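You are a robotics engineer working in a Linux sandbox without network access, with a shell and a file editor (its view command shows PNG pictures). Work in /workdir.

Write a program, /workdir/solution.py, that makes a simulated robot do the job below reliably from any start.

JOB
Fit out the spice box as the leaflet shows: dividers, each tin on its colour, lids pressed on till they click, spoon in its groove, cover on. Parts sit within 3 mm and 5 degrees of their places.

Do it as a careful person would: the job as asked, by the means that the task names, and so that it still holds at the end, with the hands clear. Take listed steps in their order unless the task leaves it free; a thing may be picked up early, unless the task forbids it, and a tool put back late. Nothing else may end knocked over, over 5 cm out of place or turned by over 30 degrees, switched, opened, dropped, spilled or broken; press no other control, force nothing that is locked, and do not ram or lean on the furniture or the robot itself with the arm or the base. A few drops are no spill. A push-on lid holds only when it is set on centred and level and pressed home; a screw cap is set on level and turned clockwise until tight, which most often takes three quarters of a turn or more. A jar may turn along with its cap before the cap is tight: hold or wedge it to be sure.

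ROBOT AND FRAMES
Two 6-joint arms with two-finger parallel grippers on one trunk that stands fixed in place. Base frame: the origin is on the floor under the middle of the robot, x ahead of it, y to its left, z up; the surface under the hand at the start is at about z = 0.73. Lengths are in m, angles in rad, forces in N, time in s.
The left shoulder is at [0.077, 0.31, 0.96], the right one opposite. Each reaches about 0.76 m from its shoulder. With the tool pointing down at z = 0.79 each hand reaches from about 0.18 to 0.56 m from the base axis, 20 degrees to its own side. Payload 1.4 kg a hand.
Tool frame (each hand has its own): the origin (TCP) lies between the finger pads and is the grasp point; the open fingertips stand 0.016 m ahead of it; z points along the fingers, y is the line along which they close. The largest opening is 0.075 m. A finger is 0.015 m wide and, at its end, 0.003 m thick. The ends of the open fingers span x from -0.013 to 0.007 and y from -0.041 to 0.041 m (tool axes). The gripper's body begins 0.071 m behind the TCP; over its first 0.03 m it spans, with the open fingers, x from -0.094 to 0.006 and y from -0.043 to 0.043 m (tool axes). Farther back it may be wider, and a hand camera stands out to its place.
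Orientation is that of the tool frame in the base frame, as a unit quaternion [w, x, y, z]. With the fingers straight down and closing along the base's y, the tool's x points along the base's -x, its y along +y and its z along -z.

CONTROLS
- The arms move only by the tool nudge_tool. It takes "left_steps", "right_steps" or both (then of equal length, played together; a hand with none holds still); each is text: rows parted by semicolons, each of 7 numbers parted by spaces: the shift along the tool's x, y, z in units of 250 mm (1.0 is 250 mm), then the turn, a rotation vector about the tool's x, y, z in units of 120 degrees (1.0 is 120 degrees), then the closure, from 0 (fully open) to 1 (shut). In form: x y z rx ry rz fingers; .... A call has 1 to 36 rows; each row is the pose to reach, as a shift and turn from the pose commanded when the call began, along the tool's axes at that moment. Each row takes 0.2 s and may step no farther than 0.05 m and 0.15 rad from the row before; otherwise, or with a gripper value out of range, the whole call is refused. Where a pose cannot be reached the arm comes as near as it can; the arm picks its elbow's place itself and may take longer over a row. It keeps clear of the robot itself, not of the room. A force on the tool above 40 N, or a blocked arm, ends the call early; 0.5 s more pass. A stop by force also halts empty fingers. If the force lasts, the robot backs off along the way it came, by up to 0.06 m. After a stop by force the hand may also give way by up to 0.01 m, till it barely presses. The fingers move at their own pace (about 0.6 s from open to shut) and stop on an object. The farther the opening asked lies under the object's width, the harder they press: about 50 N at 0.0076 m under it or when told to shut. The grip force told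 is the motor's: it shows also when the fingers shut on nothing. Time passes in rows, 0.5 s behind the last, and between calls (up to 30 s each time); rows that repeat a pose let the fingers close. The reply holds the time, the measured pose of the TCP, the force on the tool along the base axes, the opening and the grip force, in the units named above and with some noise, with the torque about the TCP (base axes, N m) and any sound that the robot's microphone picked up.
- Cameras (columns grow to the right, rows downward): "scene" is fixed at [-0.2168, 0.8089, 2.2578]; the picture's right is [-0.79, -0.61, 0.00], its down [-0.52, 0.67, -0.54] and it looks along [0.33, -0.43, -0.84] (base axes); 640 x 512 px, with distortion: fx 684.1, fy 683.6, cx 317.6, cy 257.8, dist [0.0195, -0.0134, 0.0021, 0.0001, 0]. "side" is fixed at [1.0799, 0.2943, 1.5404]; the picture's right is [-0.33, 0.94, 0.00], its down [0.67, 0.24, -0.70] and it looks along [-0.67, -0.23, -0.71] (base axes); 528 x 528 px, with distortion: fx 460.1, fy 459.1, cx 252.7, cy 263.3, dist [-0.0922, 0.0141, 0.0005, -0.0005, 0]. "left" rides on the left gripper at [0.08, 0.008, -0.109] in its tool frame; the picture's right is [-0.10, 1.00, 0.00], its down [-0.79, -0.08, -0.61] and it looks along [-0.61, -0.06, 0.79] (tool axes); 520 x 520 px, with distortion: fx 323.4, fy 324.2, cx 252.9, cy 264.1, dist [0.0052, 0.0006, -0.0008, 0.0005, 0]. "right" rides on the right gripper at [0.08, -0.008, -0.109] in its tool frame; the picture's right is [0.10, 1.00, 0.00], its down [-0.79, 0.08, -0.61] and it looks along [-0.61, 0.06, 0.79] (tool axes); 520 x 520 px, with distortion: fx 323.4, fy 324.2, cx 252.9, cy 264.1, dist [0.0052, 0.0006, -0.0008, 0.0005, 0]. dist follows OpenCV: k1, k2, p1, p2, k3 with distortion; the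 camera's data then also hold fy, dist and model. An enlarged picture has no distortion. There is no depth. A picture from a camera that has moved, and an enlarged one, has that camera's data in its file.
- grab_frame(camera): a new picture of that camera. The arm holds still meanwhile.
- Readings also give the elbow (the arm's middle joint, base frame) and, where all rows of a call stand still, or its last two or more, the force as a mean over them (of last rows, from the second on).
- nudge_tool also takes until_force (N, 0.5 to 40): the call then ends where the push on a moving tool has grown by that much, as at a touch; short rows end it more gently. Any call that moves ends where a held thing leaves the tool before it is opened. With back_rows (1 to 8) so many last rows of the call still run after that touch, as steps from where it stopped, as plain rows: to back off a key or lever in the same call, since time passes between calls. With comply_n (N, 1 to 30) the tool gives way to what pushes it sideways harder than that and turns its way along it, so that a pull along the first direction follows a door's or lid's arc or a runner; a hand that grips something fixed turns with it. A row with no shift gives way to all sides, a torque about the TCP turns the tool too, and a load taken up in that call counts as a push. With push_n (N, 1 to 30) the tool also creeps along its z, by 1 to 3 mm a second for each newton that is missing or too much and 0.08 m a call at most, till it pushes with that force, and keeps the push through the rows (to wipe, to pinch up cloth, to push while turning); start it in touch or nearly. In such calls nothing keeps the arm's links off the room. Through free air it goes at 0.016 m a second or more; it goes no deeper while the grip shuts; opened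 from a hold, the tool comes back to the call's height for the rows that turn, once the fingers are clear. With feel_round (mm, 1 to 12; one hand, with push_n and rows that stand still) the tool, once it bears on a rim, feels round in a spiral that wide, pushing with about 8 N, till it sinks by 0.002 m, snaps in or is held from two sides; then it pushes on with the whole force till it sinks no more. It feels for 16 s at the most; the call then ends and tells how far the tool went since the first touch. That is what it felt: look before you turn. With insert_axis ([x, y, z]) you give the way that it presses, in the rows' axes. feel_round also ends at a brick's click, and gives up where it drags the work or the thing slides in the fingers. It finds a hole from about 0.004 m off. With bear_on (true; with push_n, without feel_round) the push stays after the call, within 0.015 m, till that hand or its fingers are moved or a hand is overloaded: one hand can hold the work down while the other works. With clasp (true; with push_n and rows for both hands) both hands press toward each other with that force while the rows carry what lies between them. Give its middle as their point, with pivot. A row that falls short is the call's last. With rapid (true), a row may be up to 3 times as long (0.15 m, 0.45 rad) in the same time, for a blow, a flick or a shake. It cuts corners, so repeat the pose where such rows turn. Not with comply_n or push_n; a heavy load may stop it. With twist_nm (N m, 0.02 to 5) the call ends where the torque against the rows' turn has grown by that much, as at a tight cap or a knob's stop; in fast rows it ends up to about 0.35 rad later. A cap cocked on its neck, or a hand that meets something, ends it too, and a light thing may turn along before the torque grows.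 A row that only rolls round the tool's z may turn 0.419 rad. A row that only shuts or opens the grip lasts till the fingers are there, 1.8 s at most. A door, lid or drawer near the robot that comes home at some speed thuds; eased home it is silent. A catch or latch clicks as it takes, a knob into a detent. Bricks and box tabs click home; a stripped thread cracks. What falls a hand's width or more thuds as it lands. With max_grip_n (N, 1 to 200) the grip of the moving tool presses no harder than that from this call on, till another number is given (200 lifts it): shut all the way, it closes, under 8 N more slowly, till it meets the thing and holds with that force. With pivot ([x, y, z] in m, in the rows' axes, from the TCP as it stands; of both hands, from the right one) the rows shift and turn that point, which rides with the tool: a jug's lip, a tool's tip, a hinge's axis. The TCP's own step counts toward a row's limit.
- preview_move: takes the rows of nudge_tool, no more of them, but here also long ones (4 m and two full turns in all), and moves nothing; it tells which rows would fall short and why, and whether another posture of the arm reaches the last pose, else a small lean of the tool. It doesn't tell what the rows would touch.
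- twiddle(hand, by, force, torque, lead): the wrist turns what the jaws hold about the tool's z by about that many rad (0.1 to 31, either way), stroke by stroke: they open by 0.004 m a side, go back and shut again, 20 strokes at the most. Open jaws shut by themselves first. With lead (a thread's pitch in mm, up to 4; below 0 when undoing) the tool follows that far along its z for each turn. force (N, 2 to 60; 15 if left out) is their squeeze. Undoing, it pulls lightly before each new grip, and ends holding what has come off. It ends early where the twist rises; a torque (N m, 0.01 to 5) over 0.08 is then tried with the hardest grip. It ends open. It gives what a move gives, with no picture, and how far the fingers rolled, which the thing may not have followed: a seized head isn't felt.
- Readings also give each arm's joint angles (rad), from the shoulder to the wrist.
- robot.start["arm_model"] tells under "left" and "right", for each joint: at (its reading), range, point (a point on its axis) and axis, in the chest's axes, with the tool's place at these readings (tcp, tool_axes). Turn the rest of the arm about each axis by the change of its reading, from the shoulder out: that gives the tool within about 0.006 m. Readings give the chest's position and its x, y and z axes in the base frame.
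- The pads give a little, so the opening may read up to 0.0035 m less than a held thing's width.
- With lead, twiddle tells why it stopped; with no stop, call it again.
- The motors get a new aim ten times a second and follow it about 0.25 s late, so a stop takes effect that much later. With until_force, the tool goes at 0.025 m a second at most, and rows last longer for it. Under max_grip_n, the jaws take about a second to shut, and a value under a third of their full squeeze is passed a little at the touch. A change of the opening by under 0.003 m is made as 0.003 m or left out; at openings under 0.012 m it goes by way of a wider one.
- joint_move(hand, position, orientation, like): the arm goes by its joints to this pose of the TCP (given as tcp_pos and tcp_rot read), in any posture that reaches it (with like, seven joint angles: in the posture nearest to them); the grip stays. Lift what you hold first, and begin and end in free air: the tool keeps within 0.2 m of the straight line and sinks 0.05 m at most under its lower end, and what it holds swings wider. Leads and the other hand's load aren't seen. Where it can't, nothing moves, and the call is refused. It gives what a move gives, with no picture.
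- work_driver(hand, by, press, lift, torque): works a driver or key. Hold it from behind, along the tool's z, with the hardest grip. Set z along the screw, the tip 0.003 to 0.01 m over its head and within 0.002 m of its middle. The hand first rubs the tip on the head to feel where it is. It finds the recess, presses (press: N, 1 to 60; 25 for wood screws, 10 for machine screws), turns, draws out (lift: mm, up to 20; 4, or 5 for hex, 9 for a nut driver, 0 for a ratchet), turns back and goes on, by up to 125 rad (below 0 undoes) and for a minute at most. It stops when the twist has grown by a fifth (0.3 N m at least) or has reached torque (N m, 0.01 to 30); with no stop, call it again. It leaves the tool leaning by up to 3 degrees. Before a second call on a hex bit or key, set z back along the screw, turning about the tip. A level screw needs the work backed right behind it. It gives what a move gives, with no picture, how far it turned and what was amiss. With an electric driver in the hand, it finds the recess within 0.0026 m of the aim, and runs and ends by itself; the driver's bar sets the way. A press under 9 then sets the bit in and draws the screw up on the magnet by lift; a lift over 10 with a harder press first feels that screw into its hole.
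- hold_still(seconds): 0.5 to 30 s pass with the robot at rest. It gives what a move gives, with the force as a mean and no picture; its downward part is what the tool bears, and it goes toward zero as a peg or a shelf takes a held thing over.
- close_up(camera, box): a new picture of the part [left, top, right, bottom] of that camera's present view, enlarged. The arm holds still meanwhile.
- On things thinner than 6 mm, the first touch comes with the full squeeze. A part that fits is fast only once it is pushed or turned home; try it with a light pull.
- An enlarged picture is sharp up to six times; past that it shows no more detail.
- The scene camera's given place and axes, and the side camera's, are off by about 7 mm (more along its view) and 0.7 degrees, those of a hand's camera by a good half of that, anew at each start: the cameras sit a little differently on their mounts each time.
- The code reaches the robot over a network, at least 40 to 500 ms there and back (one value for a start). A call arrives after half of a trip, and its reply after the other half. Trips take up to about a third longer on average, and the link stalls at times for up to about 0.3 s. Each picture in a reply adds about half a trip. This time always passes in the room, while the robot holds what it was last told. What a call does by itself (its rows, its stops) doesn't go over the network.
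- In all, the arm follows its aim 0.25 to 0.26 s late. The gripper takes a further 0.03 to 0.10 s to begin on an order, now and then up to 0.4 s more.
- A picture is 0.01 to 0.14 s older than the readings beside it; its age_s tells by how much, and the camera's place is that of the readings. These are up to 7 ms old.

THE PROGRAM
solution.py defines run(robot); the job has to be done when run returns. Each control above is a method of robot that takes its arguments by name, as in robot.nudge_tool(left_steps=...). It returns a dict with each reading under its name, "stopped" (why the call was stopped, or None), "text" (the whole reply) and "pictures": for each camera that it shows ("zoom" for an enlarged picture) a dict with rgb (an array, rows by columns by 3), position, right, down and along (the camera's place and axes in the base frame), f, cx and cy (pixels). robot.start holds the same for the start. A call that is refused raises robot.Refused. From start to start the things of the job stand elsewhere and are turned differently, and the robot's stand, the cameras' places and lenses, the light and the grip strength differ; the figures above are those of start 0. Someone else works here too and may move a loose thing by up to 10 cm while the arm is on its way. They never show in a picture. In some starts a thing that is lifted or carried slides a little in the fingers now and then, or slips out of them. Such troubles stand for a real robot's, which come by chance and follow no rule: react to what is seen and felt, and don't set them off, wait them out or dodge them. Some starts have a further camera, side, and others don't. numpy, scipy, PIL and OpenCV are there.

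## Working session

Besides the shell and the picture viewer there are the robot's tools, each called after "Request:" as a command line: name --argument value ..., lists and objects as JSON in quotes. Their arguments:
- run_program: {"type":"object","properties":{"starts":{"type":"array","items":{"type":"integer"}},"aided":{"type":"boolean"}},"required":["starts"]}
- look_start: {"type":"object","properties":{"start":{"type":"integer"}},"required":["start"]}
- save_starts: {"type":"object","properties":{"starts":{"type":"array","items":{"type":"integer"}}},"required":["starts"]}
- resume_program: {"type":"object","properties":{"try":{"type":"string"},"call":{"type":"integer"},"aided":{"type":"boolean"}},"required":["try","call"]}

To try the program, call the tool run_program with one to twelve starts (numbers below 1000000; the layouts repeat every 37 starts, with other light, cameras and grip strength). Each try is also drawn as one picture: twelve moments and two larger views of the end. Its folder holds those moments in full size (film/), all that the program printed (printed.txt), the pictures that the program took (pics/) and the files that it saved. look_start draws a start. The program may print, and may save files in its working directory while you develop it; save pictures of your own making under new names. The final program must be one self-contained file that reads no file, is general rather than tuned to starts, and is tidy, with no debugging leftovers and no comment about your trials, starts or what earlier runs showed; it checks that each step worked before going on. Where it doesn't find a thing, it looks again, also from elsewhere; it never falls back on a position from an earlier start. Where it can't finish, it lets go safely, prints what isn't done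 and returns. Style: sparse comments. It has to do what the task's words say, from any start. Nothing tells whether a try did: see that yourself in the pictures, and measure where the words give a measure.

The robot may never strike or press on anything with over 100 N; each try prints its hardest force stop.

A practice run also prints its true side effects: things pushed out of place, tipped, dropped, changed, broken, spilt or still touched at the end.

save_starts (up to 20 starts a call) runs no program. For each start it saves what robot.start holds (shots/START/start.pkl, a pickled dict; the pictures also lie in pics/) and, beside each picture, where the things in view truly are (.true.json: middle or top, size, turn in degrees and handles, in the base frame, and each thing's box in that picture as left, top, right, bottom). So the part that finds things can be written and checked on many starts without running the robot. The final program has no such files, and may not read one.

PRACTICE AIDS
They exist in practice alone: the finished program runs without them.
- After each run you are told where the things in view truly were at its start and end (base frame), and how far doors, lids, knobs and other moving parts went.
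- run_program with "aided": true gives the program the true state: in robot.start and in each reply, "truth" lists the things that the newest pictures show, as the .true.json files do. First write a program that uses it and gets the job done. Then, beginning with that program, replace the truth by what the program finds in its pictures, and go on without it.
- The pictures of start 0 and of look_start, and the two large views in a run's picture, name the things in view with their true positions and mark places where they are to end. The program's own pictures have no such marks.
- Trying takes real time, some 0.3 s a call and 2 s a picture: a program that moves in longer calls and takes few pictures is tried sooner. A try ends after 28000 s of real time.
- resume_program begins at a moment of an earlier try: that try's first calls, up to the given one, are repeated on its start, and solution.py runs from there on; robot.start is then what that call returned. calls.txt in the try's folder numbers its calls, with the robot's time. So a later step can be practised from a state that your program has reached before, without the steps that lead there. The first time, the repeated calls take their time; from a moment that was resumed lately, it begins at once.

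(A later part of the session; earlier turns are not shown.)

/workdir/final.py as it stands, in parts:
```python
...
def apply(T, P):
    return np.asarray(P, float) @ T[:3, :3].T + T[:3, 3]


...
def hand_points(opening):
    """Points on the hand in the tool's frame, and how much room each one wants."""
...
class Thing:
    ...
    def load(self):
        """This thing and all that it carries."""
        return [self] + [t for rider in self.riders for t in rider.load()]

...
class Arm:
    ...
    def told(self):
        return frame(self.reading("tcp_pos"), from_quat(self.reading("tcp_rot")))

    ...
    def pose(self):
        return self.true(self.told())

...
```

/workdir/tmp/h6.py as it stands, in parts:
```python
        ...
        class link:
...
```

```bash
cd /workdir && f(){ echo "=== $1"; sed -n "/call $2\$/,/c $3\$/p" runs/047_start$1/notes.txt | sed 's/|[^|]*| F/F/' | cut -c1-170 | head -${4:-40}; }; grep -n -B12 -A3 "out of the left arm" runs/047_start54/notes.txt | sed 's/|[^|]*| F/F/' | cut -c1-170; echo; grep -n -B14 -A1 "spoon is not where" runs/047_start76/notes.txt runs/047_start42/notes.txt | cut -c1-170; grep -B16 -A10 "black tin is not where" runs/047_start60/notes.txt | sed 's/|[^|]*| F/F/'| cut -c1-170; grep -B16 "c 429" runs/047_start76/notes.txt | sed 's/|[^|]*| F/F/'| cut -c1-170
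```

```text
328-  obs -3.5 -0.5 11.3 -0.1 -3.0 -0.0 | 0.75/104 -3.0 0.1 -0.1 0.2 0.5 0.0 F 1.5 c 692
329-  obs 0.7 -1.2 3.9 -0.3 -4.2 0.2 | 0.80/110 -3.1 0.0 0.0 0.2 0.4 0.0 F 0.8 c 695
330-  obs 1.9 -0.5 1.4 0.2 -0.0 0.2 | 0.86/119 -3.0 0.1 -0.0 0.1 0.4 0.0 F 2.0 c 698
331-  push 10 [2.0, -0.7, 14.6] 
332-  push 17 [3.3, -1.0, 19.4] snap
333-  obs 3.0 -0.5 2.1 0.3 0.3 0.3 | 0.84/117 -2.7 0.1 -0.3 0.2 0.6 0.0 F -0.2 c 703
334-  obs 0.3 -0.6 1.0 0.4 0.6 0.3 | 0.84/117 -3.3 0.1 0.0 0.3 0.8 0.0 F 1.1 c 707
335-  rests 0.9 -0.6 0.3 0.3 -0.1 0.2 | 0.80/149 | 0.64/410 -0.2 0.1 -0.0 0.0 -0.0 -0.0 0.91/186 -0.5 0.1 0.8 0.0 0.0 0.0 c 711
336-   self/others 0.79/147:-0.8,0.8 0.73/67:-0.4,0.9 0.85/137:0.8,0.9 0.79/73:-1.4,0.3 0.72/87:1.6,-1.0 0.76/142:0.6,0.6
337-spoon left final cost 1.31 lean 10 bend 1.91 0.99 t 1519.2 call 712
338- one 0.87/110 -0.7 -0.6 11.0 -2.1 -0.1 -0.7
339- seen 0.91/230 -1.3 -0.7 12.3 -3.7 2.7 -0.8 z 9.6 c 716
340:TROUBLE a pose is out of the left arm's reach c 716
341-spoon left final cost 1.67 lean 10 bend 1.91 0.81 t 1532.7 call 717
342- one 1.00/126 -0.9 -0.1 -0.4 -0.1 -0.0 0.1
343- seen 0.82/207 -1.1 0.0 -0.8 0.8 0.5 0.1 z 8.9 c 721

runs/047_start76/notes.txt-321-  obs -0.6 -0.8 0.0 0.0 -0.1 0.0 | 0.88/113 -0.1 -0.2 0.8 -0.8 -1.1 -0.1 | 0.80/517 -0.1 0.1 0.1 0.0 0.0 0.0 0.76/262 -0.8 -0.6 0.2 0.0 0.0
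runs/047_start76/notes.txt-322-  rests -1.2 -1.0 -0.2 -0.2 -0.1 -0.1 | 0.86/162 | 0.81/539 0.0 -0.1 0.0 -0.0 0.0 -0.0 0.81/326 -0.7 -0.1 1.5 0.0 0.0 0.0 c 693
runs/047_start76/notes.txt-323-   self/others 0.85/161:1.5,0.2 0.88/150:-1.8,-0.2 0.93/173:0.9,-0.2 0.88/145:0.8,1.6 0.87/121:-1.2,0.7 0.99/169:0.8,-1.7
runs/047_start76/notes.txt-324-spoon left final cost 0.97 lean 20 bend 2.25 2.18 t 1232.4 call 694
runs/047_start76/notes.txt-325-SHORT t: 1246.4
runs/047_start76/notes.txt-326- one 0.99/87 -3.2 -2.8 5.1 -0.5 -3.2 -0.2
runs/047_start76/notes.txt-327- seen 0.53/150 -3.1 -3.6 6.3 -10.0 -3.7 -0.9 z 6.0 c 701
runs/047_start76/notes.txt-328- seen 0.73/92 -2.5 -0.3 -1.8 0.0 -0.0 0.1 z 4.1 c 703
runs/047_start76/notes.txt-329- down 6.7 [-0.5, -0.8, 1.8]
runs/047_start76/notes.txt-330- trim 3 0.4 1.0 -1.9 -0.1
runs/047_start76/notes.txt-331-  feel 2.0 [1.4, -0.4, -2.3]
runs/047_start76/notes.txt-332-  feel 1.0 [-0.7, -0.1, 5.9]
runs/047_start76/notes.txt-333-  feel 1.0 [-3.5, 1.0, 11.2]
runs/047_start76/notes.txt-334- grip 0.0 45.0
runs/047_start76/notes.txt:335:TROUBLE the spoon is not where it was c 710
runs/047_start76/notes.txt-336-  sync left True [0.  0.6 0.9 0.1 1.7 1.7]
--
runs/047_start42/notes.txt-316-  push 17 [3.0, 2.8, 20.1] snap
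runs/047_start42/notes.txt-317-  obs -0.1 0.0 -0.1 0.1 -0.6 -0.4 | 0.79/106 -2.6 -0.3 1.1 -1.0 -0.8 -0.2 | 0.67/435 -0.1 0.0 0.0 0.0 0.0 -0.0 0.60/177 0.0 0.1 0.6 -0.0 0.
runs/047_start42/notes.txt-318-  rests -0.0 -0.3 -0.3 0.2 -0.4 -0.3 | 0.98/182 | 0.67/438 0.1 0.0 0.1 0.0 0.0 0.0 0.63/215 -0.5 0.5 0.6 0.0 0.0 0.0 c 697
runs/047_start42/notes.txt-319-   self/others 0.94/174:0.4,-0.0 0.94/174:-0.2,-0.1 0.90/167:-0.9,-0.5 0.71/135:0.3,0.1 0.81/150:-0.6,0.6 0.78/142:-0.6,1.4
runs/047_start42/notes.txt-320-spoon left final cost 0.38 lean 0 bend 1.91 1.48 t 1359.1 call 698
runs/047_start42/notes.txt-321- one 0.94/112 -1.5 -3.8 4.0 -1.0 10.2 -2.5
runs/047_start42/notes.txt-322- seen 0.53/196 -1.4 -3.9 3.6 -3.6 9.9 -2.2 z 5.9 c 705
runs/047_start42/notes.txt-323- seen 0.64/75 -0.6 -0.1 0.6 0.0 -0.0 0.1 z 6.5 c 707
runs/047_start42/notes.txt-324- down 2.6 [0.2, -0.1, 2.4]
runs/047_start42/notes.txt-325- trim 0 -0.3 -0.5 -2.6 0.2
runs/047_start42/notes.txt-326-  feel 2.6 [0.2, -0.1, 2.4]
runs/047_start42/notes.txt-327-  feel 0.7 [-0.3, 0.2, 3.6]
runs/047_start42/notes.txt-328-  feel -1.7 [-2.2, 1.3, 3.0]
runs/047_start42/notes.txt-329- grip 0.0 41.5
runs/047_start42/notes.txt:330:TROUBLE the spoon is not where it was c 711
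runs/047_start42/notes.txt-331-   guess 0.70 0.59 gap 2 [307. 101.  -1.] tilt 2 0.84/106 0.98/123
 grip 0.0132 55.7
  obs -2.1 -1.3 42.9 -0.7 0.1 0.9 | 0.60/79 -0.7 0.3 0.6 -0.1 0.4 -0.0 F 0.8 c 603
   tin 0.90/145:-1.2,1.3
  obs 3.3 -1.4 10.8 3.8 0.9 0.2 | 0.62/80 -0.8 0.2 0.9 -0.2 -0.0 -0.0 F 0.4 c 607
  obs 2.8 -0.4 5.7 3.9 1.3 0.0 | 0.63/81 -0.7 0.3 1.1 -0.2 -0.4 -0.0 F 6.4 c 610
  obs 3.0 -1.7 21.2 3.2 1.5 -0.0 | 0.65/85 -0.8 0.3 1.0 -0.2 -0.1 -0.0 F -3.3 c 613
   tin 0.83/95:-2.5,0.0
  obs 3.2 1.6 11.7 3.8 1.4 0.0 | 0.60/78 -0.8 0.3 0.9 -0.3 0.0 -0.0 F 0.2 c 617
  obs 1.3 2.1 3.6 4.0 1.4 -0.0 | 0.61/78 -0.7 0.3 0.9 -0.3 -0.2 -0.0 F 0.7 c 620
  obs 0.4 2.7 1.7 0.6 -0.3 -0.1 | 0.64/82 -0.8 0.2 1.2 -0.4 -0.6 -0.0 F 1.7 c 623
  push 10 [-0.6, -1.8, 13.4] 
  push 17 [-0.5, -0.4, 21.3] snap
  obs 0.0 2.0 0.0 0.4 -0.4 -0.4 | 0.66/85 -0.9 -0.0 1.1 -0.4 -0.6 -0.0 F 2.3 c 628
  obs 0.7 -3.0 -0.1 -0.3 -0.0 -0.1 | 0.70/90 -0.8 -0.1 1.2 -0.4 -0.6 -0.0 F 5.1 c 632
  obs -0.1 1.2 0.1 0.1 -0.4 0.1 | 0.60/77 -0.9 -0.0 1.3 -0.4 -0.8 -0.0 F 0.9 c 636
  rests -3.5 -2.6 3.7 -0.2 -0.1 0.0 | 0.20/36 | 0.64/425 -0.4 0.5 0.1 -0.1 0.2 -0.0 0.78/516 -0.1 -0.6 2.0 -0.0 0.1 0.1 c 640
TROUBLE the lid of the black tin is not where it was c 640
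   guess 0.70 0.14 gap 6 [434.7 -46.4   0.1] tilt 6 0.01/1 0.93/25
   guess 0.70 0.59 gap 4 [501.   85.2  47.3] tilt 0 1.00/100 0.85/85
   guess 0.70 0.00 gap -12 [508.5  80.6  16.9] tilt 6 0.44/39 0.06/4
   guess 0.71 0.20 gap -13 [531.   88.8   9.8] tilt 45 0.52/26 0.12/5
   guess 0.68 0.00 gap 96 [632.5 179.4 120.8] tilt 9 0.16/7 0.21/9
   guess 0.65 0.00 gap 94 [634.4 173.9 117.7] tilt 23 0.13/7 0.20/8
   guess 0.65 0.00 gap 90 [622.5 184.1 115.4] tilt 24 0.09/4 0.26/11
   guess 0.65 0.00 gap 93 [616.  189.9 126.2] tilt 22 0.00/0 0.25/10
   guess 0.64 0.00 gap 92 [634.1 171.8 127.9] tilt 54 0.00/0 0.17/6
 find lid of the black tin 0 2 0.45 0.59 True c 646
 trim 3 1.0 -0.3 0.4 -0.0
 grip 0.0132 59.8
  obs -0.8 -0.2 42.0 -0.3 -0.2 0.6 | 0.71/99 1.0 -0.1 0.6 0.8 -1.0 -0.0 F 1.2 c 392
   tin 0.86/145:0.1,-1.0
  obs -4.5 -1.3 11.3 0.1 -2.5 0.3 | 0.82/111 0.3 0.1 1.2 1.0 0.1 -0.0 F 0.6 c 396
  obs -2.5 1.6 6.6 0.7 -2.5 0.3 | 0.87/117 -0.2 0.1 1.6 1.2 1.1 0.0 F 5.3 c 399
  obs -0.7 1.9 23.7 0.9 -2.2 0.3 | 0.86/115 -0.3 0.2 1.6 1.4 1.7 0.0 F -3.4 c 402
   tin 0.83/109:-1.4,-1.2
  obs -2.0 -0.6 12.1 -0.1 -4.3 0.3 | 0.84/113 -0.0 0.2 1.3 1.5 1.1 0.0 F 0.8 c 406
  obs -0.6 1.1 3.0 -0.1 -4.9 0.3 | 0.80/106 0.6 -0.0 0.8 1.6 0.5 -0.0 F 1.5 c 409
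  obs 2.4 2.4 0.7 0.0 0.3 0.3 | 0.86/115 -0.2 0.2 1.6 1.6 1.0 0.0 F 0.9 c 412
  push 10 [2.2, 0.1, 14.2] 
  push 17 [2.7, -0.2, 21.2] snap
  obs 1.7 2.8 -0.7 0.1 0.4 0.3 | 0.87/117 -0.3 0.4 1.6 1.5 1.1 0.0 F -0.1 c 417
  obs 1.8 2.2 0.2 -0.1 0.5 0.2 | 0.84/113 -0.4 0.3 1.7 1.5 1.4 0.0 F 0.5 c 421
  obs 0.2 1.0 -0.5 0.2 -0.2 -0.1 | 0.86/115 -0.3 0.2 1.7 1.5 1.1 0.0 F 3.0 c 425
  rests 0.5 4.7 -0.8 0.0 0.1 -0.2 | 0.90/165 | 0.65/451 0.1 -0.1 -0.1 0.0 -0.0 -0.0 0.83/463 -1.5 0.6 0.6 -0.0 0.0 0.2 c 429
```

```bash
cd /workdir && cat > tmp/b3.py <<'EOF'
from tmp.ck import *
J=at('047_start60','l13'); a=J.arms[1]; a.skew=np.eye(4)
L=pickle.load(open('/workdir/runs/047_start60/log.pkl','rb'))
P,room=hand_points(.0075)
for c in (803,806,809,812,815,818):
    J.link.last=L[c][2]; T=a.pose()
    for nm,X in(('true',T),('told',a.told())):
        Q=apply(X,P); g=np.maximum(PLATE[0]-Q,Q-PLATE[1]).max(1); k=g.argmin()
        print(c,nm,X[:3,3]*1e3,'lean %.2f'%np.arccos(-X[2,2]),'gap %.1f'%(g[k]*1e3),'pt',P[k]*1e3,Q[k]*1e3)
print(L[809][2]['text'][:400])
EOF
./py tmp/b3.py
```

```text
803 true [ 308.9 -181.3  813.5] lean 0.61 gap 4.2 pt [ 100.   30. -125.] [ 154.2 -158.1  858.7]
803 told [ 310.6 -183.   812.5] lean 0.59 gap 6.2 pt [ 100.   30. -125.] [ 156.2 -162.5  859.9]
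806 true [ 300.5 -180.8  808.6] lean 0.56 gap 1.1 pt [ 100.   30. -125.] [ 147.6 -161.   861.1]
806 told [ 302.  -182.5  807.7] lean 0.54 gap 2.5 pt [ 100.   30. -125.] [ 149.6 -165.5  862.5]
809 true [ 309.7 -180.5  820.3] lean 0.62 gap 4.8 pt [ 100.   30. -125.] [ 154.8 -155.6  864. ]
809 told [ 311.6 -182.2  819.4] lean 0.60 gap 6.9 pt [ 100.   30. -125.] [ 156.9 -159.9  865.2]
812 true [ 301.6 -181.9  810.9] lean 0.57 gap 0.9 pt [ 100.   30. -125.] [ 148.1 -160.5  860.9]
812 told [ 303.2 -183.6  810. ] lean 0.56 gap 2.2 pt [ 100.   30. -125.] [ 150.1 -164.9  862.2]
815 true [ 299.7 -183.   807.7] lean 0.55 gap 1.5 pt [ 100.   30. -125.] [ 147.4 -162.4  861.5]
815 told [ 301.1 -184.7  806.8] lean 0.53 gap 2.9 pt [ 100.   30. -125.] [ 149.3 -166.9  862.9]
818 true [ 298.  -184.2  806.7] lean 0.54 gap 1.5 pt [ 100.   30. -125.] [ 146.1 -163.5  861.5]
818 told [ 299.4 -185.9  805.8] lean 0.52 gap 3.0 pt [ 100.   30. -125.] [ 148. -168.  863.]
t: 1814.9
left_tcp_pos: [0.2768, 0.4331, 1.0029]
left_tcp_rot: [0.075, -0.019, 0.997, 0.008]
left_wrist_force: [0.1, -0.8, 0.9]
left_moment: [0.0, -0.03, 0.02]
left_opening: 0.0323
left_grip_force: 0.0
left_joint angles: [-0.51, -0.044, 0.0, 1.761, 1.285, 1.515, -0.466]
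left_elbow: [0.067, 0.3039, 1.224]
right_tcp_pos: [0.3116, -0.1822, 0.8194]
right_tcp_rot: [0.297, -0.029, 0.955, 0.0]
right_wris
```

```bash
cd /workdir && ls && wc -l src/*.py && cat src/arm.py
```

```text
__pycache__
aims.py
build.py
ck
ck_old
dev0.py
dev1.py
devkit.py
drops.py
dry.py
dv.py
final.py
lg.py
off.py
pics
pipeline.py
py
runs
shots
solution.py
src
src_v1
src_v2
src_v3
src_v4
src_v5
start0
tmp
   285 src/arm.py
    57 src/calib.py
   150 src/core.py
   107 src/find.py
   217 src/fit.py
   174 src/grasps.py
   108 src/hunt.py
   851 src/job.py
    80 src/kin.py
    14 src/main.py
    48 src/plan0.py
   176 src/shapes.py
   261 src/things.py
    53 src/tones.py
  2581 total
from kin import *  #dev
from shapes import *  #dev

OPEN = 0.075
ROW = np.array([0.25] * 3 + [np.radians(120)] * 3)
MASSES = np.array([0, 1.4, 0.98, 0.46, 0.35, 0.7])
# Errors of an arm: six joint zeros, the give of four joints under load, and the place and tilt of its foot.
ERROR_MEAN = np.r_[np.radians([0, 0.26, -0.77, 0.3, 0, 0, 0.05, 0.13, 0.54, 1]), 0.002, -0.001, -0.0027, 0, -0.0145]
ERROR_SPREAD = np.r_[np.radians([0.5, 0.25, 0.3, 2.5, 2, 2.5, 0.02, 0.07, 0.1, 0.2]), 0.012, 0.004, 0.002, 0.004, 0.006]
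# How far each joint may rest from its aim, held by friction.
PLAY = np.radians([0.15, 0.25, 0.3, 0.48, 0.5, 0.53])

# The plate that carries the arms, as the motors keep clear of it and as the cameras see it.
PLATE = np.array([[-0.3, -0.46, 0.79], [0.15, 0.46, 0.86]])
PLATE_POINTS = lattice(PLATE[0], PLATE[1] + [0.018, 0, 0], 0.02)
# How far each joint gives under a torque, per N m.
GIVE = np.radians([0.15, 0.22, 0.32, 6.0, 6.4, 5.7])


class Trouble(Exception):
    pass


class Missing(Trouble):
    def __init__(self, thing):
        super().__init__(f"the {thing.name} is not where it was")
        self.thing = thing


def raised(T, height):
    return frame(UP * height) @ T


class Link:
    """The robot, with its latest readings."""

    def __init__(self, robot):
        self.robot, self.last, self.sounds, self.unsure = robot, robot.start, "", set()

    def call(self, control, **arguments):
        try:
            reply = getattr(self.robot, control)(**arguments)
        except self.robot.Refused as refusal:
            raise Trouble(f"{control} was refused: {refusal}")
        if "left_tcp_pos" in reply:
            self.last = reply
        self.sounds += str(reply.get("heard") or "")
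        return reply


class Arm:
    """One arm. Poses are true poses of the TCP unless they are called told."""

    def __init__(self, link, name):
        self.link, self.name = link, name
        self.chain = Chain(link.last, name)
        self.mount = MOUNT[name]
        self.errors = ERROR_MEAN.copy()
        self.aim = self.told()
        self.lens, self.skew, self.holding = None, np.eye(4), 0
        self.closure = float(np.clip(1 - self.reading("opening") / OPEN, 0, 1))

    def reading(self, what):
        return self.link.last[f"{self.name}_{what}"]

    def told(self):
        return frame(self.reading("tcp_pos"), from_quat(self.reading("tcp_rot")))

    def sensitivity(self, told):
        """The tool's shift and turn, in base axes, for each of the arm's errors."""
        q = self.chain.joints(told)
        P, A, T = self.chain.axes(q)
        centres = np.array([P[0], (P[1] + P[2]) / 2, (P[2] + P[3]) / 2, (P[3] + P[4]) / 2, P[5],
                            apply(T, [-0.03, 0, -0.11])])
        torque = [A[i] @ np.cross(MASSES[i:] @ (centres[i:] - P[i]), -9.81 * UP) for i in range(1, 5)]
        J = np.vstack([np.cross(A, T[:3, 3] - P).T, A.T])
        tilt = np.vstack([np.cross(np.eye(3)[:2], T[:3, 3] - P[0]).T, np.eye(3)[:, :2]])
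        return q, np.hstack([J, J[:, 1:5] * torque, np.eye(6)[:, :3], tilt]), np.array(torque)

    def mounting(self):
        foot = frame(self.chain.point[0])
        return foot @ twist(np.r_[self.errors[10:], 0]) @ inv(foot)

    def true(self, told):
        q, _, torque = self.sensitivity(told)
        bent = q + self.errors[:6] + np.r_[0, self.errors[6:10] * torque, 0]
        return self.skew @ self.mounting() @ self.chain.fk(bent) @ inv(self.chain.fk(q)) @ told

    def order(self, T):
        told = T
        for _ in range(3):
            told = told @ inv(self.true(told)) @ T
        return told

    def pose(self):
        return self.true(self.told())

    def posture(self, T):
        return self.chain.joints(inv(self.mounting()) @ T)

    def slack(self, T):
        q = self.posture(T)
        return min(self.chain.slack(q - self.errors[:6]), self.chain.slack(q) + 0.05)

    def span(self, T):
        """How far T is from the shoulder, seen from above."""
        return float(np.linalg.norm(T[:2, 3] - self.chain.base))

    def reaches(self, T, margin=0.06):
        return self.slack(T) > margin

    def berth(self, T, P):
        """The gap that the motors reckon between these points of the hand and the robot's plate or shoulder."""
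        if T[0, 3] > 0.32:
            return 0.05
        P = apply(self.chain.fk(self.posture(T) - self.errors[:6]), P)
        shoulder = np.maximum(np.linalg.norm(P[:, :2] - self.chain.base, axis=1) - 0.045, PLATE[1, 2] - P[:, 2])
        return float(np.minimum(np.maximum(PLATE[0] - P, P - PLATE[1]).max(1), shoulder).min())

    def blinded(self, T):
        """How far the plate stands in the camera's way to the fingers' place at T, from a little over it."""
        eye, (front, _, top) = apply(raised(T, 0.05), self.mount[:3, 3]), PLATE_POINTS.max(0)
        return max(front + 0.015 - np.interp(top, [T[2, 3], eye[2]], [T[0, 3], eye[0]]), 0)

    def within_reach(self, T):
        """T, drawn in toward the shoulder or pushed out as far as it takes to reach it."""
        out = np.r_[unit(T[:2, 3] - self.chain.base), 0]
        for shift in np.r_[0, np.outer(np.arange(0.005, 0.2, 0.005), [-1, 1]).ravel()]:
            if self.reaches(frame(out * shift) @ T):
                return frame(out * shift) @ T
        return None

    def nearest(self, T):
        T = self.within_reach(T)
        if T is None:
            raise Trouble(f"a pose is out of the {self.name} arm's reach")
        return T

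    def route(self, A, B, step=0.035):
        """Poses from A to B that turn about the vertical as far as they can, so that a load stays upright."""
        w, _, _, z = to_quat(B[:3, :3] @ A[:3, :3].T)
        turn = wrap(2 * np.arctan2(z, w))
        for turn in (turn, turn - 2 * np.pi * np.sign(turn)):
            rest = rotvec(A[:3, :3].T @ rot(-UP * turn) @ B[:3, :3])
            n = int(max(np.linalg.norm(B[:3, 3] - A[:3, 3]) / step, (abs(turn) + np.linalg.norm(rest)) / 0.13)) + 1
            path = [frame(A[:3, 3] + (B[:3, 3] - A[:3, 3]) * s, rot(UP * turn * s) @ A[:3, :3] @ rot(rest * s))
                    for s in np.arange(1, n) / n]
            path = [T if self.reaches(T, 0.02) else self.within_reach(T) for T in path]
            if all(T is not None for T in path):
                return path + [B]
        raise Trouble(f"the {self.name} arm finds no way")

    def send(self, aims):
        """Play told poses as rows."""
        rows = [self.aim]
        for T in aims:
            d = untwist(inv(rows[-1]) @ T)
            n = int(max(np.linalg.norm(d[:3]) / 0.045, np.linalg.norm(d[3:]) / 0.145)) + 1
            rows += [rows[-1] @ twist(d * k / n) for k in range(1, n + 1)]
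        for first in range(1, len(rows), 36):
            part = rows[first:first + 36]
            text = "; ".join(" ".join(f"{v:.5f}" for v in [*untwist(inv(self.aim) @ T) / ROW, self.closure])
                             for T in part)
            reply = self.link.call("nudge_tool", **{f"{self.name}_steps": text})
            self.aim, short = part[-1], reply["stopped"] or "out of reach" in reply["text"]
            if short:
                __import__("devkit").note("SHORT", reply["text"].split("\n")[0][:200])  #dev
                self.aim = self.told()
                self.link.unsure |= {"left", "right"} if reply["stopped"] else {self.name}
            if self.reading("opening") < self.holding:
                raise Trouble(f"the {self.name} hand has lost its hold")
            if reply["stopped"]:
                raise Trouble(reply["stopped"])
            if short:
                return

    def follow(self, path):
        self.send([self.order(T) for T in path])

    def move(self, T, step=0.035, rest=2):
        self.follow(self.route(self.true(self.aim), T, step) + [T] * rest)

    def sync(self):
        """In free air, give the aim anew where a stop or a push has left it unknown."""
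        astray = np.abs(self.chain.joints(self.aim) - np.array(self.reading("joint angles"))[JOINTS]) / PLAY
        if self.name in self.link.unsure or astray.max() > 5:
            __import__("devkit").note("  sync", self.name, self.name in self.link.unsure, astray)  #dev
            with contextlib.suppress(Trouble):
                self.link.call("joint_move", hand=self.name, position=self.aim[:3, 3].tolist(),
                               orientation=to_quat(self.aim[:3, :3]), like=self.reading("joint angles"))
                self.link.unsure.discard(self.name)

    def shaken(self, aims, sizes):
        """Told poses with every joint swung to and fro by so many times its play."""
        swing = PLAY * [1, 0.6, -0.6, 1, 1, 1]
        return [self.chain.fk(self.chain.joints(T) + swing * size * (-1) ** (k // 2))
                for k, (T, size) in enumerate(zip(aims, sizes))]

    def wrist_turns(self, point, shift, yaw=0.0):
        """Turns of the three wrist joints that shift a point of the tool sideways and turn it about the vertical."""
        J = self.chain.jacobian(self.chain.joints(self.aim))
        J[:3] += np.cross(J[3:].T, self.aim[:3, :3] @ point).T
        return np.r_[0, 0, 0, np.linalg.solve(J[[0, 1, 5], 3:], np.r_[shift[:2], yaw])]

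    def wiggle(self, aims, point, axes, sizes):
        """Go through told poses while the wrist sways a point along two level axes and about the vertical."""
        k = np.arange(1, len(aims) + 1)
        turns = np.array([self.wrist_turns(point, axes[:3, 0]), self.wrist_turns(point, axes[:3, 1]),
                          self.wrist_turns(point, 0 * UP, 1)])
        waves = np.sin(2 * np.pi * np.outer(k, [1 / 4.3, 1 / 8, 1 / 5.5])) * sizes @ turns
        fade = np.minimum((len(aims) - k) / 6, 1)
        self.send([self.chain.fk(self.chain.joints(T) + w * f) for T, w, f in zip(aims, waves, fade)])

    def line(self, shift, step):
        n = int(np.linalg.norm(shift) / step) + 1
        return [frame(shift * k / n) @ self.aim for k in range(1, n + 1)]

    def slide(self, shift, step=0.004):
        self.send(self.line(np.asarray(shift, float), step))

    def lag(self, T):
        """T, moved out by as much as the hand trails inward on its way down."""
        return frame(0.0016 * np.r_[unit(T[:2, 3] - self.chain.base), 0]) @ T

    def descend(self, T, height):
        """Come down on T from this height, with the joints freed of their friction and their lag made up for."""
        top = self.nearest(raised(T, height))
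        path = [self.order(P) for P in self.route(self.true(self.aim), top, 0.015)]
        path += self.shaken([path[-1]] * 9, np.linspace(2.5, 0, 9))
        self.send(path + [self.order(self.lag(P)) for P in self.route(top, T, 0.005)])

    def trim(self, T, point=(0, 0, 0), level=0.0007, upright=np.inf, tries=6):
        """Bring a point of the tool to where T has it: sideways by the light wrist joints, in height by the shoulder."""
        last = np.zeros(6)
        for attempt in range(tries + 1):
            now = self.pose()
            miss = np.r_[apply(T, point) - apply(now, point), rotvec(T[:3, :3] @ now[:3, :3].T)[2]]
            high = abs(miss[2]) > upright
            if attempt == tries or (np.hypot(*miss[:2]) < level and abs(miss[3]) < 6 * level and not high):
                return miss
            q, aim = np.array(self.reading("joint angles"))[JOINTS], self.chain.joints(self.aim)
            J = self.chain.jacobian(q)
            J[:3] += np.cross(J[3:].T, now[:3, :3] @ point).T
            rows, joints = ([0, 1, 2, 3], [1, 3, 4, 5]) if high else ([0, 1, 3], [3, 4, 5])
            turn = np.zeros(6)
            turn[joints] = np.clip(np.linalg.solve(J[[0, 1, 2, 5]][np.ix_(rows, joints)], miss[rows]), -0.03, 0.03)
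            way = np.sign(turn) * (np.abs(turn) > 0.001)
            ahead = np.where(way == last, np.clip(way * (aim - q), 0.8 * PLAY, 2 * PLAY), 0.8 * PLAY)
            goal, last = np.where(way != 0, q + turn + way * ahead, aim), np.where(way != 0, way, last)
            self.send([self.chain.fk(aim + (goal - aim) * s) for s in (0.6, 1)])

    def pressing(self, aim, point, force):
        """The aim that makes a point of the tool, at rest under this aim, press straight down with this force."""
        q = self.chain.joints(aim)
        J = self.chain.jacobian(q)
        return self.chain.fk(q - GIVE * force * (J[2] + np.cross(J[3:].T, aim[:3, :3] @ point)[:, 2]))

    def grip(self, opening):
        self.closure = float(np.clip(1 - opening / OPEN, 0, 1))
        self.send([self.aim] * 2)

    def look(self, box=None):
        if box is None:
            view = self.lens = View(self.link.call("grab_frame", camera=self.name)["pictures"][self.name])
        else:
            view = View(self.link.call("close_up", camera=self.name, box=box)["pictures"]["zoom"])
        view.arm, view.opening = self, self.reading("opening")
        self.place(view)
        return view

    def zoom(self, P):
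        """An enlarged picture of the points P."""
        uv = self.lens.pixels(apply(inv(self.pose() @ self.mount), P))
        half = np.clip(np.ptp(uv, axis=0).max() / 2 + 4, 44, 250)
        centre = np.clip((uv.min(0) + uv.max(0)) / 2, half, self.lens.w - half)
        return self.look([int(v) for v in (*(centre - half), *(centre + half))])

    def place(self, view):
        """Give a view its true pose and mark what the gripper and the plate hide."""
        view.tool = self.true(view.told @ inv(MOUNT[self.name]))
        view.T = view.tool @ self.mount
        view.blocked[:] = 0
        for part in gripper_parts(view.opening):
            view.block(apply(view.tool, part), 0.02)
        view.block(apply(self.skew @ self.mounting(), PLATE_POINTS), 0.02)
```

```bash
cd /workdir && cat src/grasps.py
```

```text
from arm import *  #dev
from things import *  #dev
from plan0 import *  #dev

LEANS = np.radians(np.arange(-30, 56, 5))
TIP = np.array([0, 0, 0.0157])


class Grasp:
    """The tool's pose in a thing's frame, with the thing's width there and the opening to come with.

    The thing is set down at the pose `slant` from the one in which it is to come to rest.
    """

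    def __init__(self, T, width=0.0, wide=0.0, cost=0.0, slant=np.eye(4)):
        self.T, self.width, self.wide, self.loose, self.cost = T, width, wide, min(width + 0.008, wide), cost
        self.lean, self.slant = np.arccos(-T[2, 2]), slant


def pinch(x, foot, yaw, lean, width, wide, cost=0.0):
    """A grasp at x along the thing, with the fingertips' lowest corner at the height foot."""
    R = pointing(yaw, lean)
    height = foot + 0.0052 * np.cos(lean) + 0.0055 * abs(np.sin(lean))
    cost += 4 * lean ** 2 + 30 * max(abs(lean) - 0.45, 0) ** 2
    return Grasp(frame([x, 0, height] - R @ [0, 0, 0.0105], R), width, wide, cost)


# Grasps at the very end of the spoon's handle.
RAKES = [pinch(-0.049, 0, 0, lean, 0.006, 0.02, 1.1) for lean in (0.35, 0.55, 0.7, 0.8)]


def grasps_for(thing):
    if thing.kind == "divider":
        best = 0.072 - thing.radius
        return [pinch(x, 0.004, 0, lean, 0.005, 0.019, 25 * abs(x - best) + 4 * lean ** 2) for lean in LEANS[2:-4]
                for x in best + np.arange(-0.05, 0.021, 0.01) if abs(x) < 0.7 * thing.radius]
    if thing.kind == "tin":
        return [pinch(0, 0.0305, 0, lean, 0.047, 0.066) for lean in LEANS]
    if thing.kind == "lid":
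        return [pinch(0, 0.0112, 0, lean, 0.0143, 0.032) for lean in LEANS]
    if thing.kind == "spoon":
        ways = itertools.product(np.arange(-0.035, 0.02, 0.01), turns(2), LEANS[:-3])
        return [pinch(x, 0, yaw, lean, 0.006, 0.02, 20 * abs(x - 0.005)) for x, yaw, lean in ways] + RAKES
    return [pinch(0, 0.0555, yaw, lean, 0.0224, 0.045, 4 * lean ** 2) for yaw in turns(18) for lean in LEANS[3:-4]]


def righting_grasps(thing):
    """Grasps across a tin or a lid that has toppled; let go at a slant on the edge of its foot, it rocks upright."""
    z, r, most = (0.029, 0.0235, 0.55) if thing.kind == "tin" else (0.004, 0.025, 0.85)
    grasps = []
    for side, lean, slant in itertools.product((1, -1), (0.2, 0.5, 0.7, 0.85), (0.5 * most, most)):
        R, edge = pointing(0, side * (lean + slant)), flat(side * r, 0)
        grasps.append(Grasp(frame([0, 0, z] - R @ [0, 0, 0.0115], R), 2 * r, 2 * r + 0.014, slant + lean ** 2,
                            edge @ frame(R=rot([0, side * slant, 0])) @ inv(edge)))
    return grasps


def strokes(arm, thing):
    """Ways to draw a thing nearer: the first pose of what draws it, its shifts from there, and the cost.

    The shut fingers draw the box from behind its near wall.
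    The spoon rakes a lid in by its knob, which it holds in the hollow between bowl and handle.
    """
    out = np.r_[unit(thing.T[:2, 3] - arm.chain.base), 0]
    bearing, found = np.arctan2(out[1], out[0]), []
    if thing.kind == "box":
        inner = -thing.T[:2, :2].T @ out[:2]
        point = apply(thing.T, np.r_[inner * np.min([0.073, 0.043] / np.abs(inner)), 0.014])
        for lean, length in itertools.product((0.2, 0.3, 0.4), (0.05, 0.035)):
            R = pointing(bearing, lean)
            found.append((frame(point - R @ TIP, R), np.outer([0, 0.25, 0.5, 0.75, 1], -length * out), lean - 40 * length))
        return found
    ways = (1, -1), (0, 0.15, -0.15, 0.35, -0.35, 0.55, -0.55), (0, 0.07, 0.2), (0.11, 0.085, 0.06)
    for side, skew, pitch, length, (along, slope) in itertools.product(*ways, ((0.013, 0.75), (0.018, 0.57), (0.024, 0.36))):
        knob = flat(*thing.T[:3, 3] + UP * 0.011, bearing + skew)
        way = length * np.array([-np.sin(slope), side * np.cos(slope), 0])
        legs = np.vstack([np.zeros(3), np.outer([0, 0.2, 0.5, 0.75, 1], way) + [0, side * 0.014, 0]]) @ knob[:3, :3].T
        S = knob @ frame(R=rot([0, -pitch, 0])) @ flat(-along, -side * 0.018)
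        found.append((S, legs, 30 * arm.span(frame(legs[-1]) @ thing.T) + 200 * along + 2 * pitch - 21))
    return found


def stroke_effort(world, arm, thing, T, legs):
    """What speaks against a stroke of the hand from T, and against the thing's way before it."""
    (P, room), others = hand_points(0.0), world.others(thing, world.spoon)
    outline = apply(thing.T, thing.shape.rows[::3, 0]) * [1, 1, 0] + UP * (TABLE + 0.002)
    cost = strain(arm, T, 0.1) + strain(arm, frame(legs[-1]) @ T, 0.1) + world.misgiving(T)
    for way in (legs[-1], legs[-3], np.zeros(3)) if np.isfinite(cost) else ():
        gap = world.clearance(apply(frame(way) @ T, P), room, thing, world.spoon)
        free = min(world.distance(outline + way, others).min(), (outline + way)[:, 1].min() - world.wall - 0.01)
        if gap < 0.002 or way.any() and free < 0.002:
            return np.inf
        cost += 50 * (max(0.008 - gap, 0) + max(0.008 - free, 0))
    return cost


def best_stroke(world, arm, thing, hold):
    """The cost, the tool's first pose and the shifts of the best stroke; hold is the tool's pose in what draws."""
    best = np.inf, None, None
    for S, legs, cost in sorted(strokes(arm, thing), key=lambda stroke: stroke[2]):
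        if cost < best[0]:
            best = min(best, (cost + stroke_effort(world, arm, thing, S @ hold, legs), S @ hold, legs), key=lambda b: b[0])
    return best


def lookouts(world, arm, point):
    """Two poses from which an arm sees this point of the table from different sides."""
    bearing, found = np.arctan2(*(point[:2] - arm.chain.base)[::-1]), []
    for yaw, lean, roll in itertools.product((0, 0.5, -0.5, 1, -1), np.arange(-0.45, 0.8, 0.15), (0, 0.3, -0.3)):
        T = gazing(arm, point, pointing(bearing + yaw, lean) @ rot([roll, 0, 0]), 0.32)
        eye = apply(T, arm.mount[:3, 3])
        if T[2, 3] > TABLE + 0.14 and min(T[0, 3], eye[0]) > 0.21 and world.headroom(T) > 0.03:
            found.append((strain(arm, T, 0) + 10 * np.sum((eye - point)[:2] ** 2) + 0.1 * yaw ** 2, eye, T))
    pairs = list(itertools.combinations([f for f in found if f[0] < 1.5], 2))
    pair = min(pairs, key=lambda p: p[0][0] + p[1][0] + 8 * max(0.2 - np.linalg.norm(p[0][1] - p[1][1]), 0), default=())
    return [T for _, _, T in pair]


def strain(arm, T, care):
    """What speaks against the posture that holds the tool at T; infinite where it is out of reach."""
    idle = PARK["right" if arm.name == "left" else "left"]
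    if np.linalg.norm(apply(T, [[0, 0, 0], [0.08, 0, -0.11], [0, 0, -0.2]])[:, :2] - idle[:2], axis=1).min() < 0.2:
        return np.inf
    slack = arm.slack(T)
    if slack > 0.05:
        slack = min(slack, arm.slack(raised(T, 0.03)) + 0.02)
    if slack < 0.05:
        return np.inf
    q = arm.posture(T)
    bend = 2 * np.arccos(min(np.cos(arm.chain.bend(q) / 2) + 0.012, 0.997))
    return 30 * max(0.2 - slack, 0) ** 2 + 0.05 * q[5] ** 2 + care * (1 / np.sin(min(bend, np.pi / 2)) - 1) ** 2


def efforts(world, arm, thing, grasps, T, placing, before=None):
    """For each grasp of a thing at T: the least cost, and the pose in which the hand then has the thing.

    Grasps that failed `before` are passed over. Near the robot, a flat thing may be rolled a little in taking it.
    """
    rolls = (0, -0.08, 0.08, -0.16, 0.16) if thing.kind in ("divider", "spoon") and T[0, 3] < 0.3 and not placing else (0,)
    stances = [thing.stand(T) @ frame(R=rot(UP * yaw) @ rot([roll, 0, 0])) for yaw in thing.symmetry for roll in rolls]
    found = [(np.inf, None)] * len(grasps)
    for k, grasp in enumerate(grasps):
        if before and before[k][1] is None:
            continue
        P, room = hand_points(grasp.loose if placing else grasp.wide)
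        best = found[k]
        poses = [S @ grasp.slant if placing else S for S in stances]
        askew = [0, 20, 0] if placing or not thing.astray else [1.5, 20, 0]
        costs = [askew @ (S @ grasp.T)[2, :3] ** 2 + strain(arm, S @ grasp.T, 2.0 if placing else 0.4) for S in poses]
        for cost, S in sorted(zip(costs, poses), key=lambda s: s[0]):
            if cost >= best[0]:
                break
            gap, berth = world.clearance(apply(S @ grasp.T, P), room, thing), arm.berth(S @ grasp.T, P)
            if gap > 0.001 and berth > -0.005:
                cost += 150 * max(0.005 - gap, 0) + 120 * max(0.018 - berth, 0) + world.misgiving(S @ grasp.T)
                cost += 30 * arm.blinded(S @ grasp.T)
                best = min(best, (cost, S), key=lambda b: b[0])
        found[k] = best
    return found


class Trip:
    """The cheapest way for one arm to bring a thing from one pose to another, given the efforts at both."""

    def __init__(self, arm, thing, grasps, picks, places, care=1.0):
        costs = [care * g.cost + a[0] + b[0] for g, a, b in zip(grasps, picks, places)]
        k = int(np.argmin(costs))
        self.arm, self.thing, self.cost, self.grasp = arm, thing, costs[k], grasps[k]
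        self.source, self.target = picks[k][1], places[k][1]
        self.final, self.inside, self.errand, self.faults = False, False, None, 0

    def goal(self, height=0.0, offset=np.eye(4)):
        """The tool's pose that holds the thing so high over its seat."""
        return raised(self.box.T @ self.seat @ offset @ inv(self.held), height)
```

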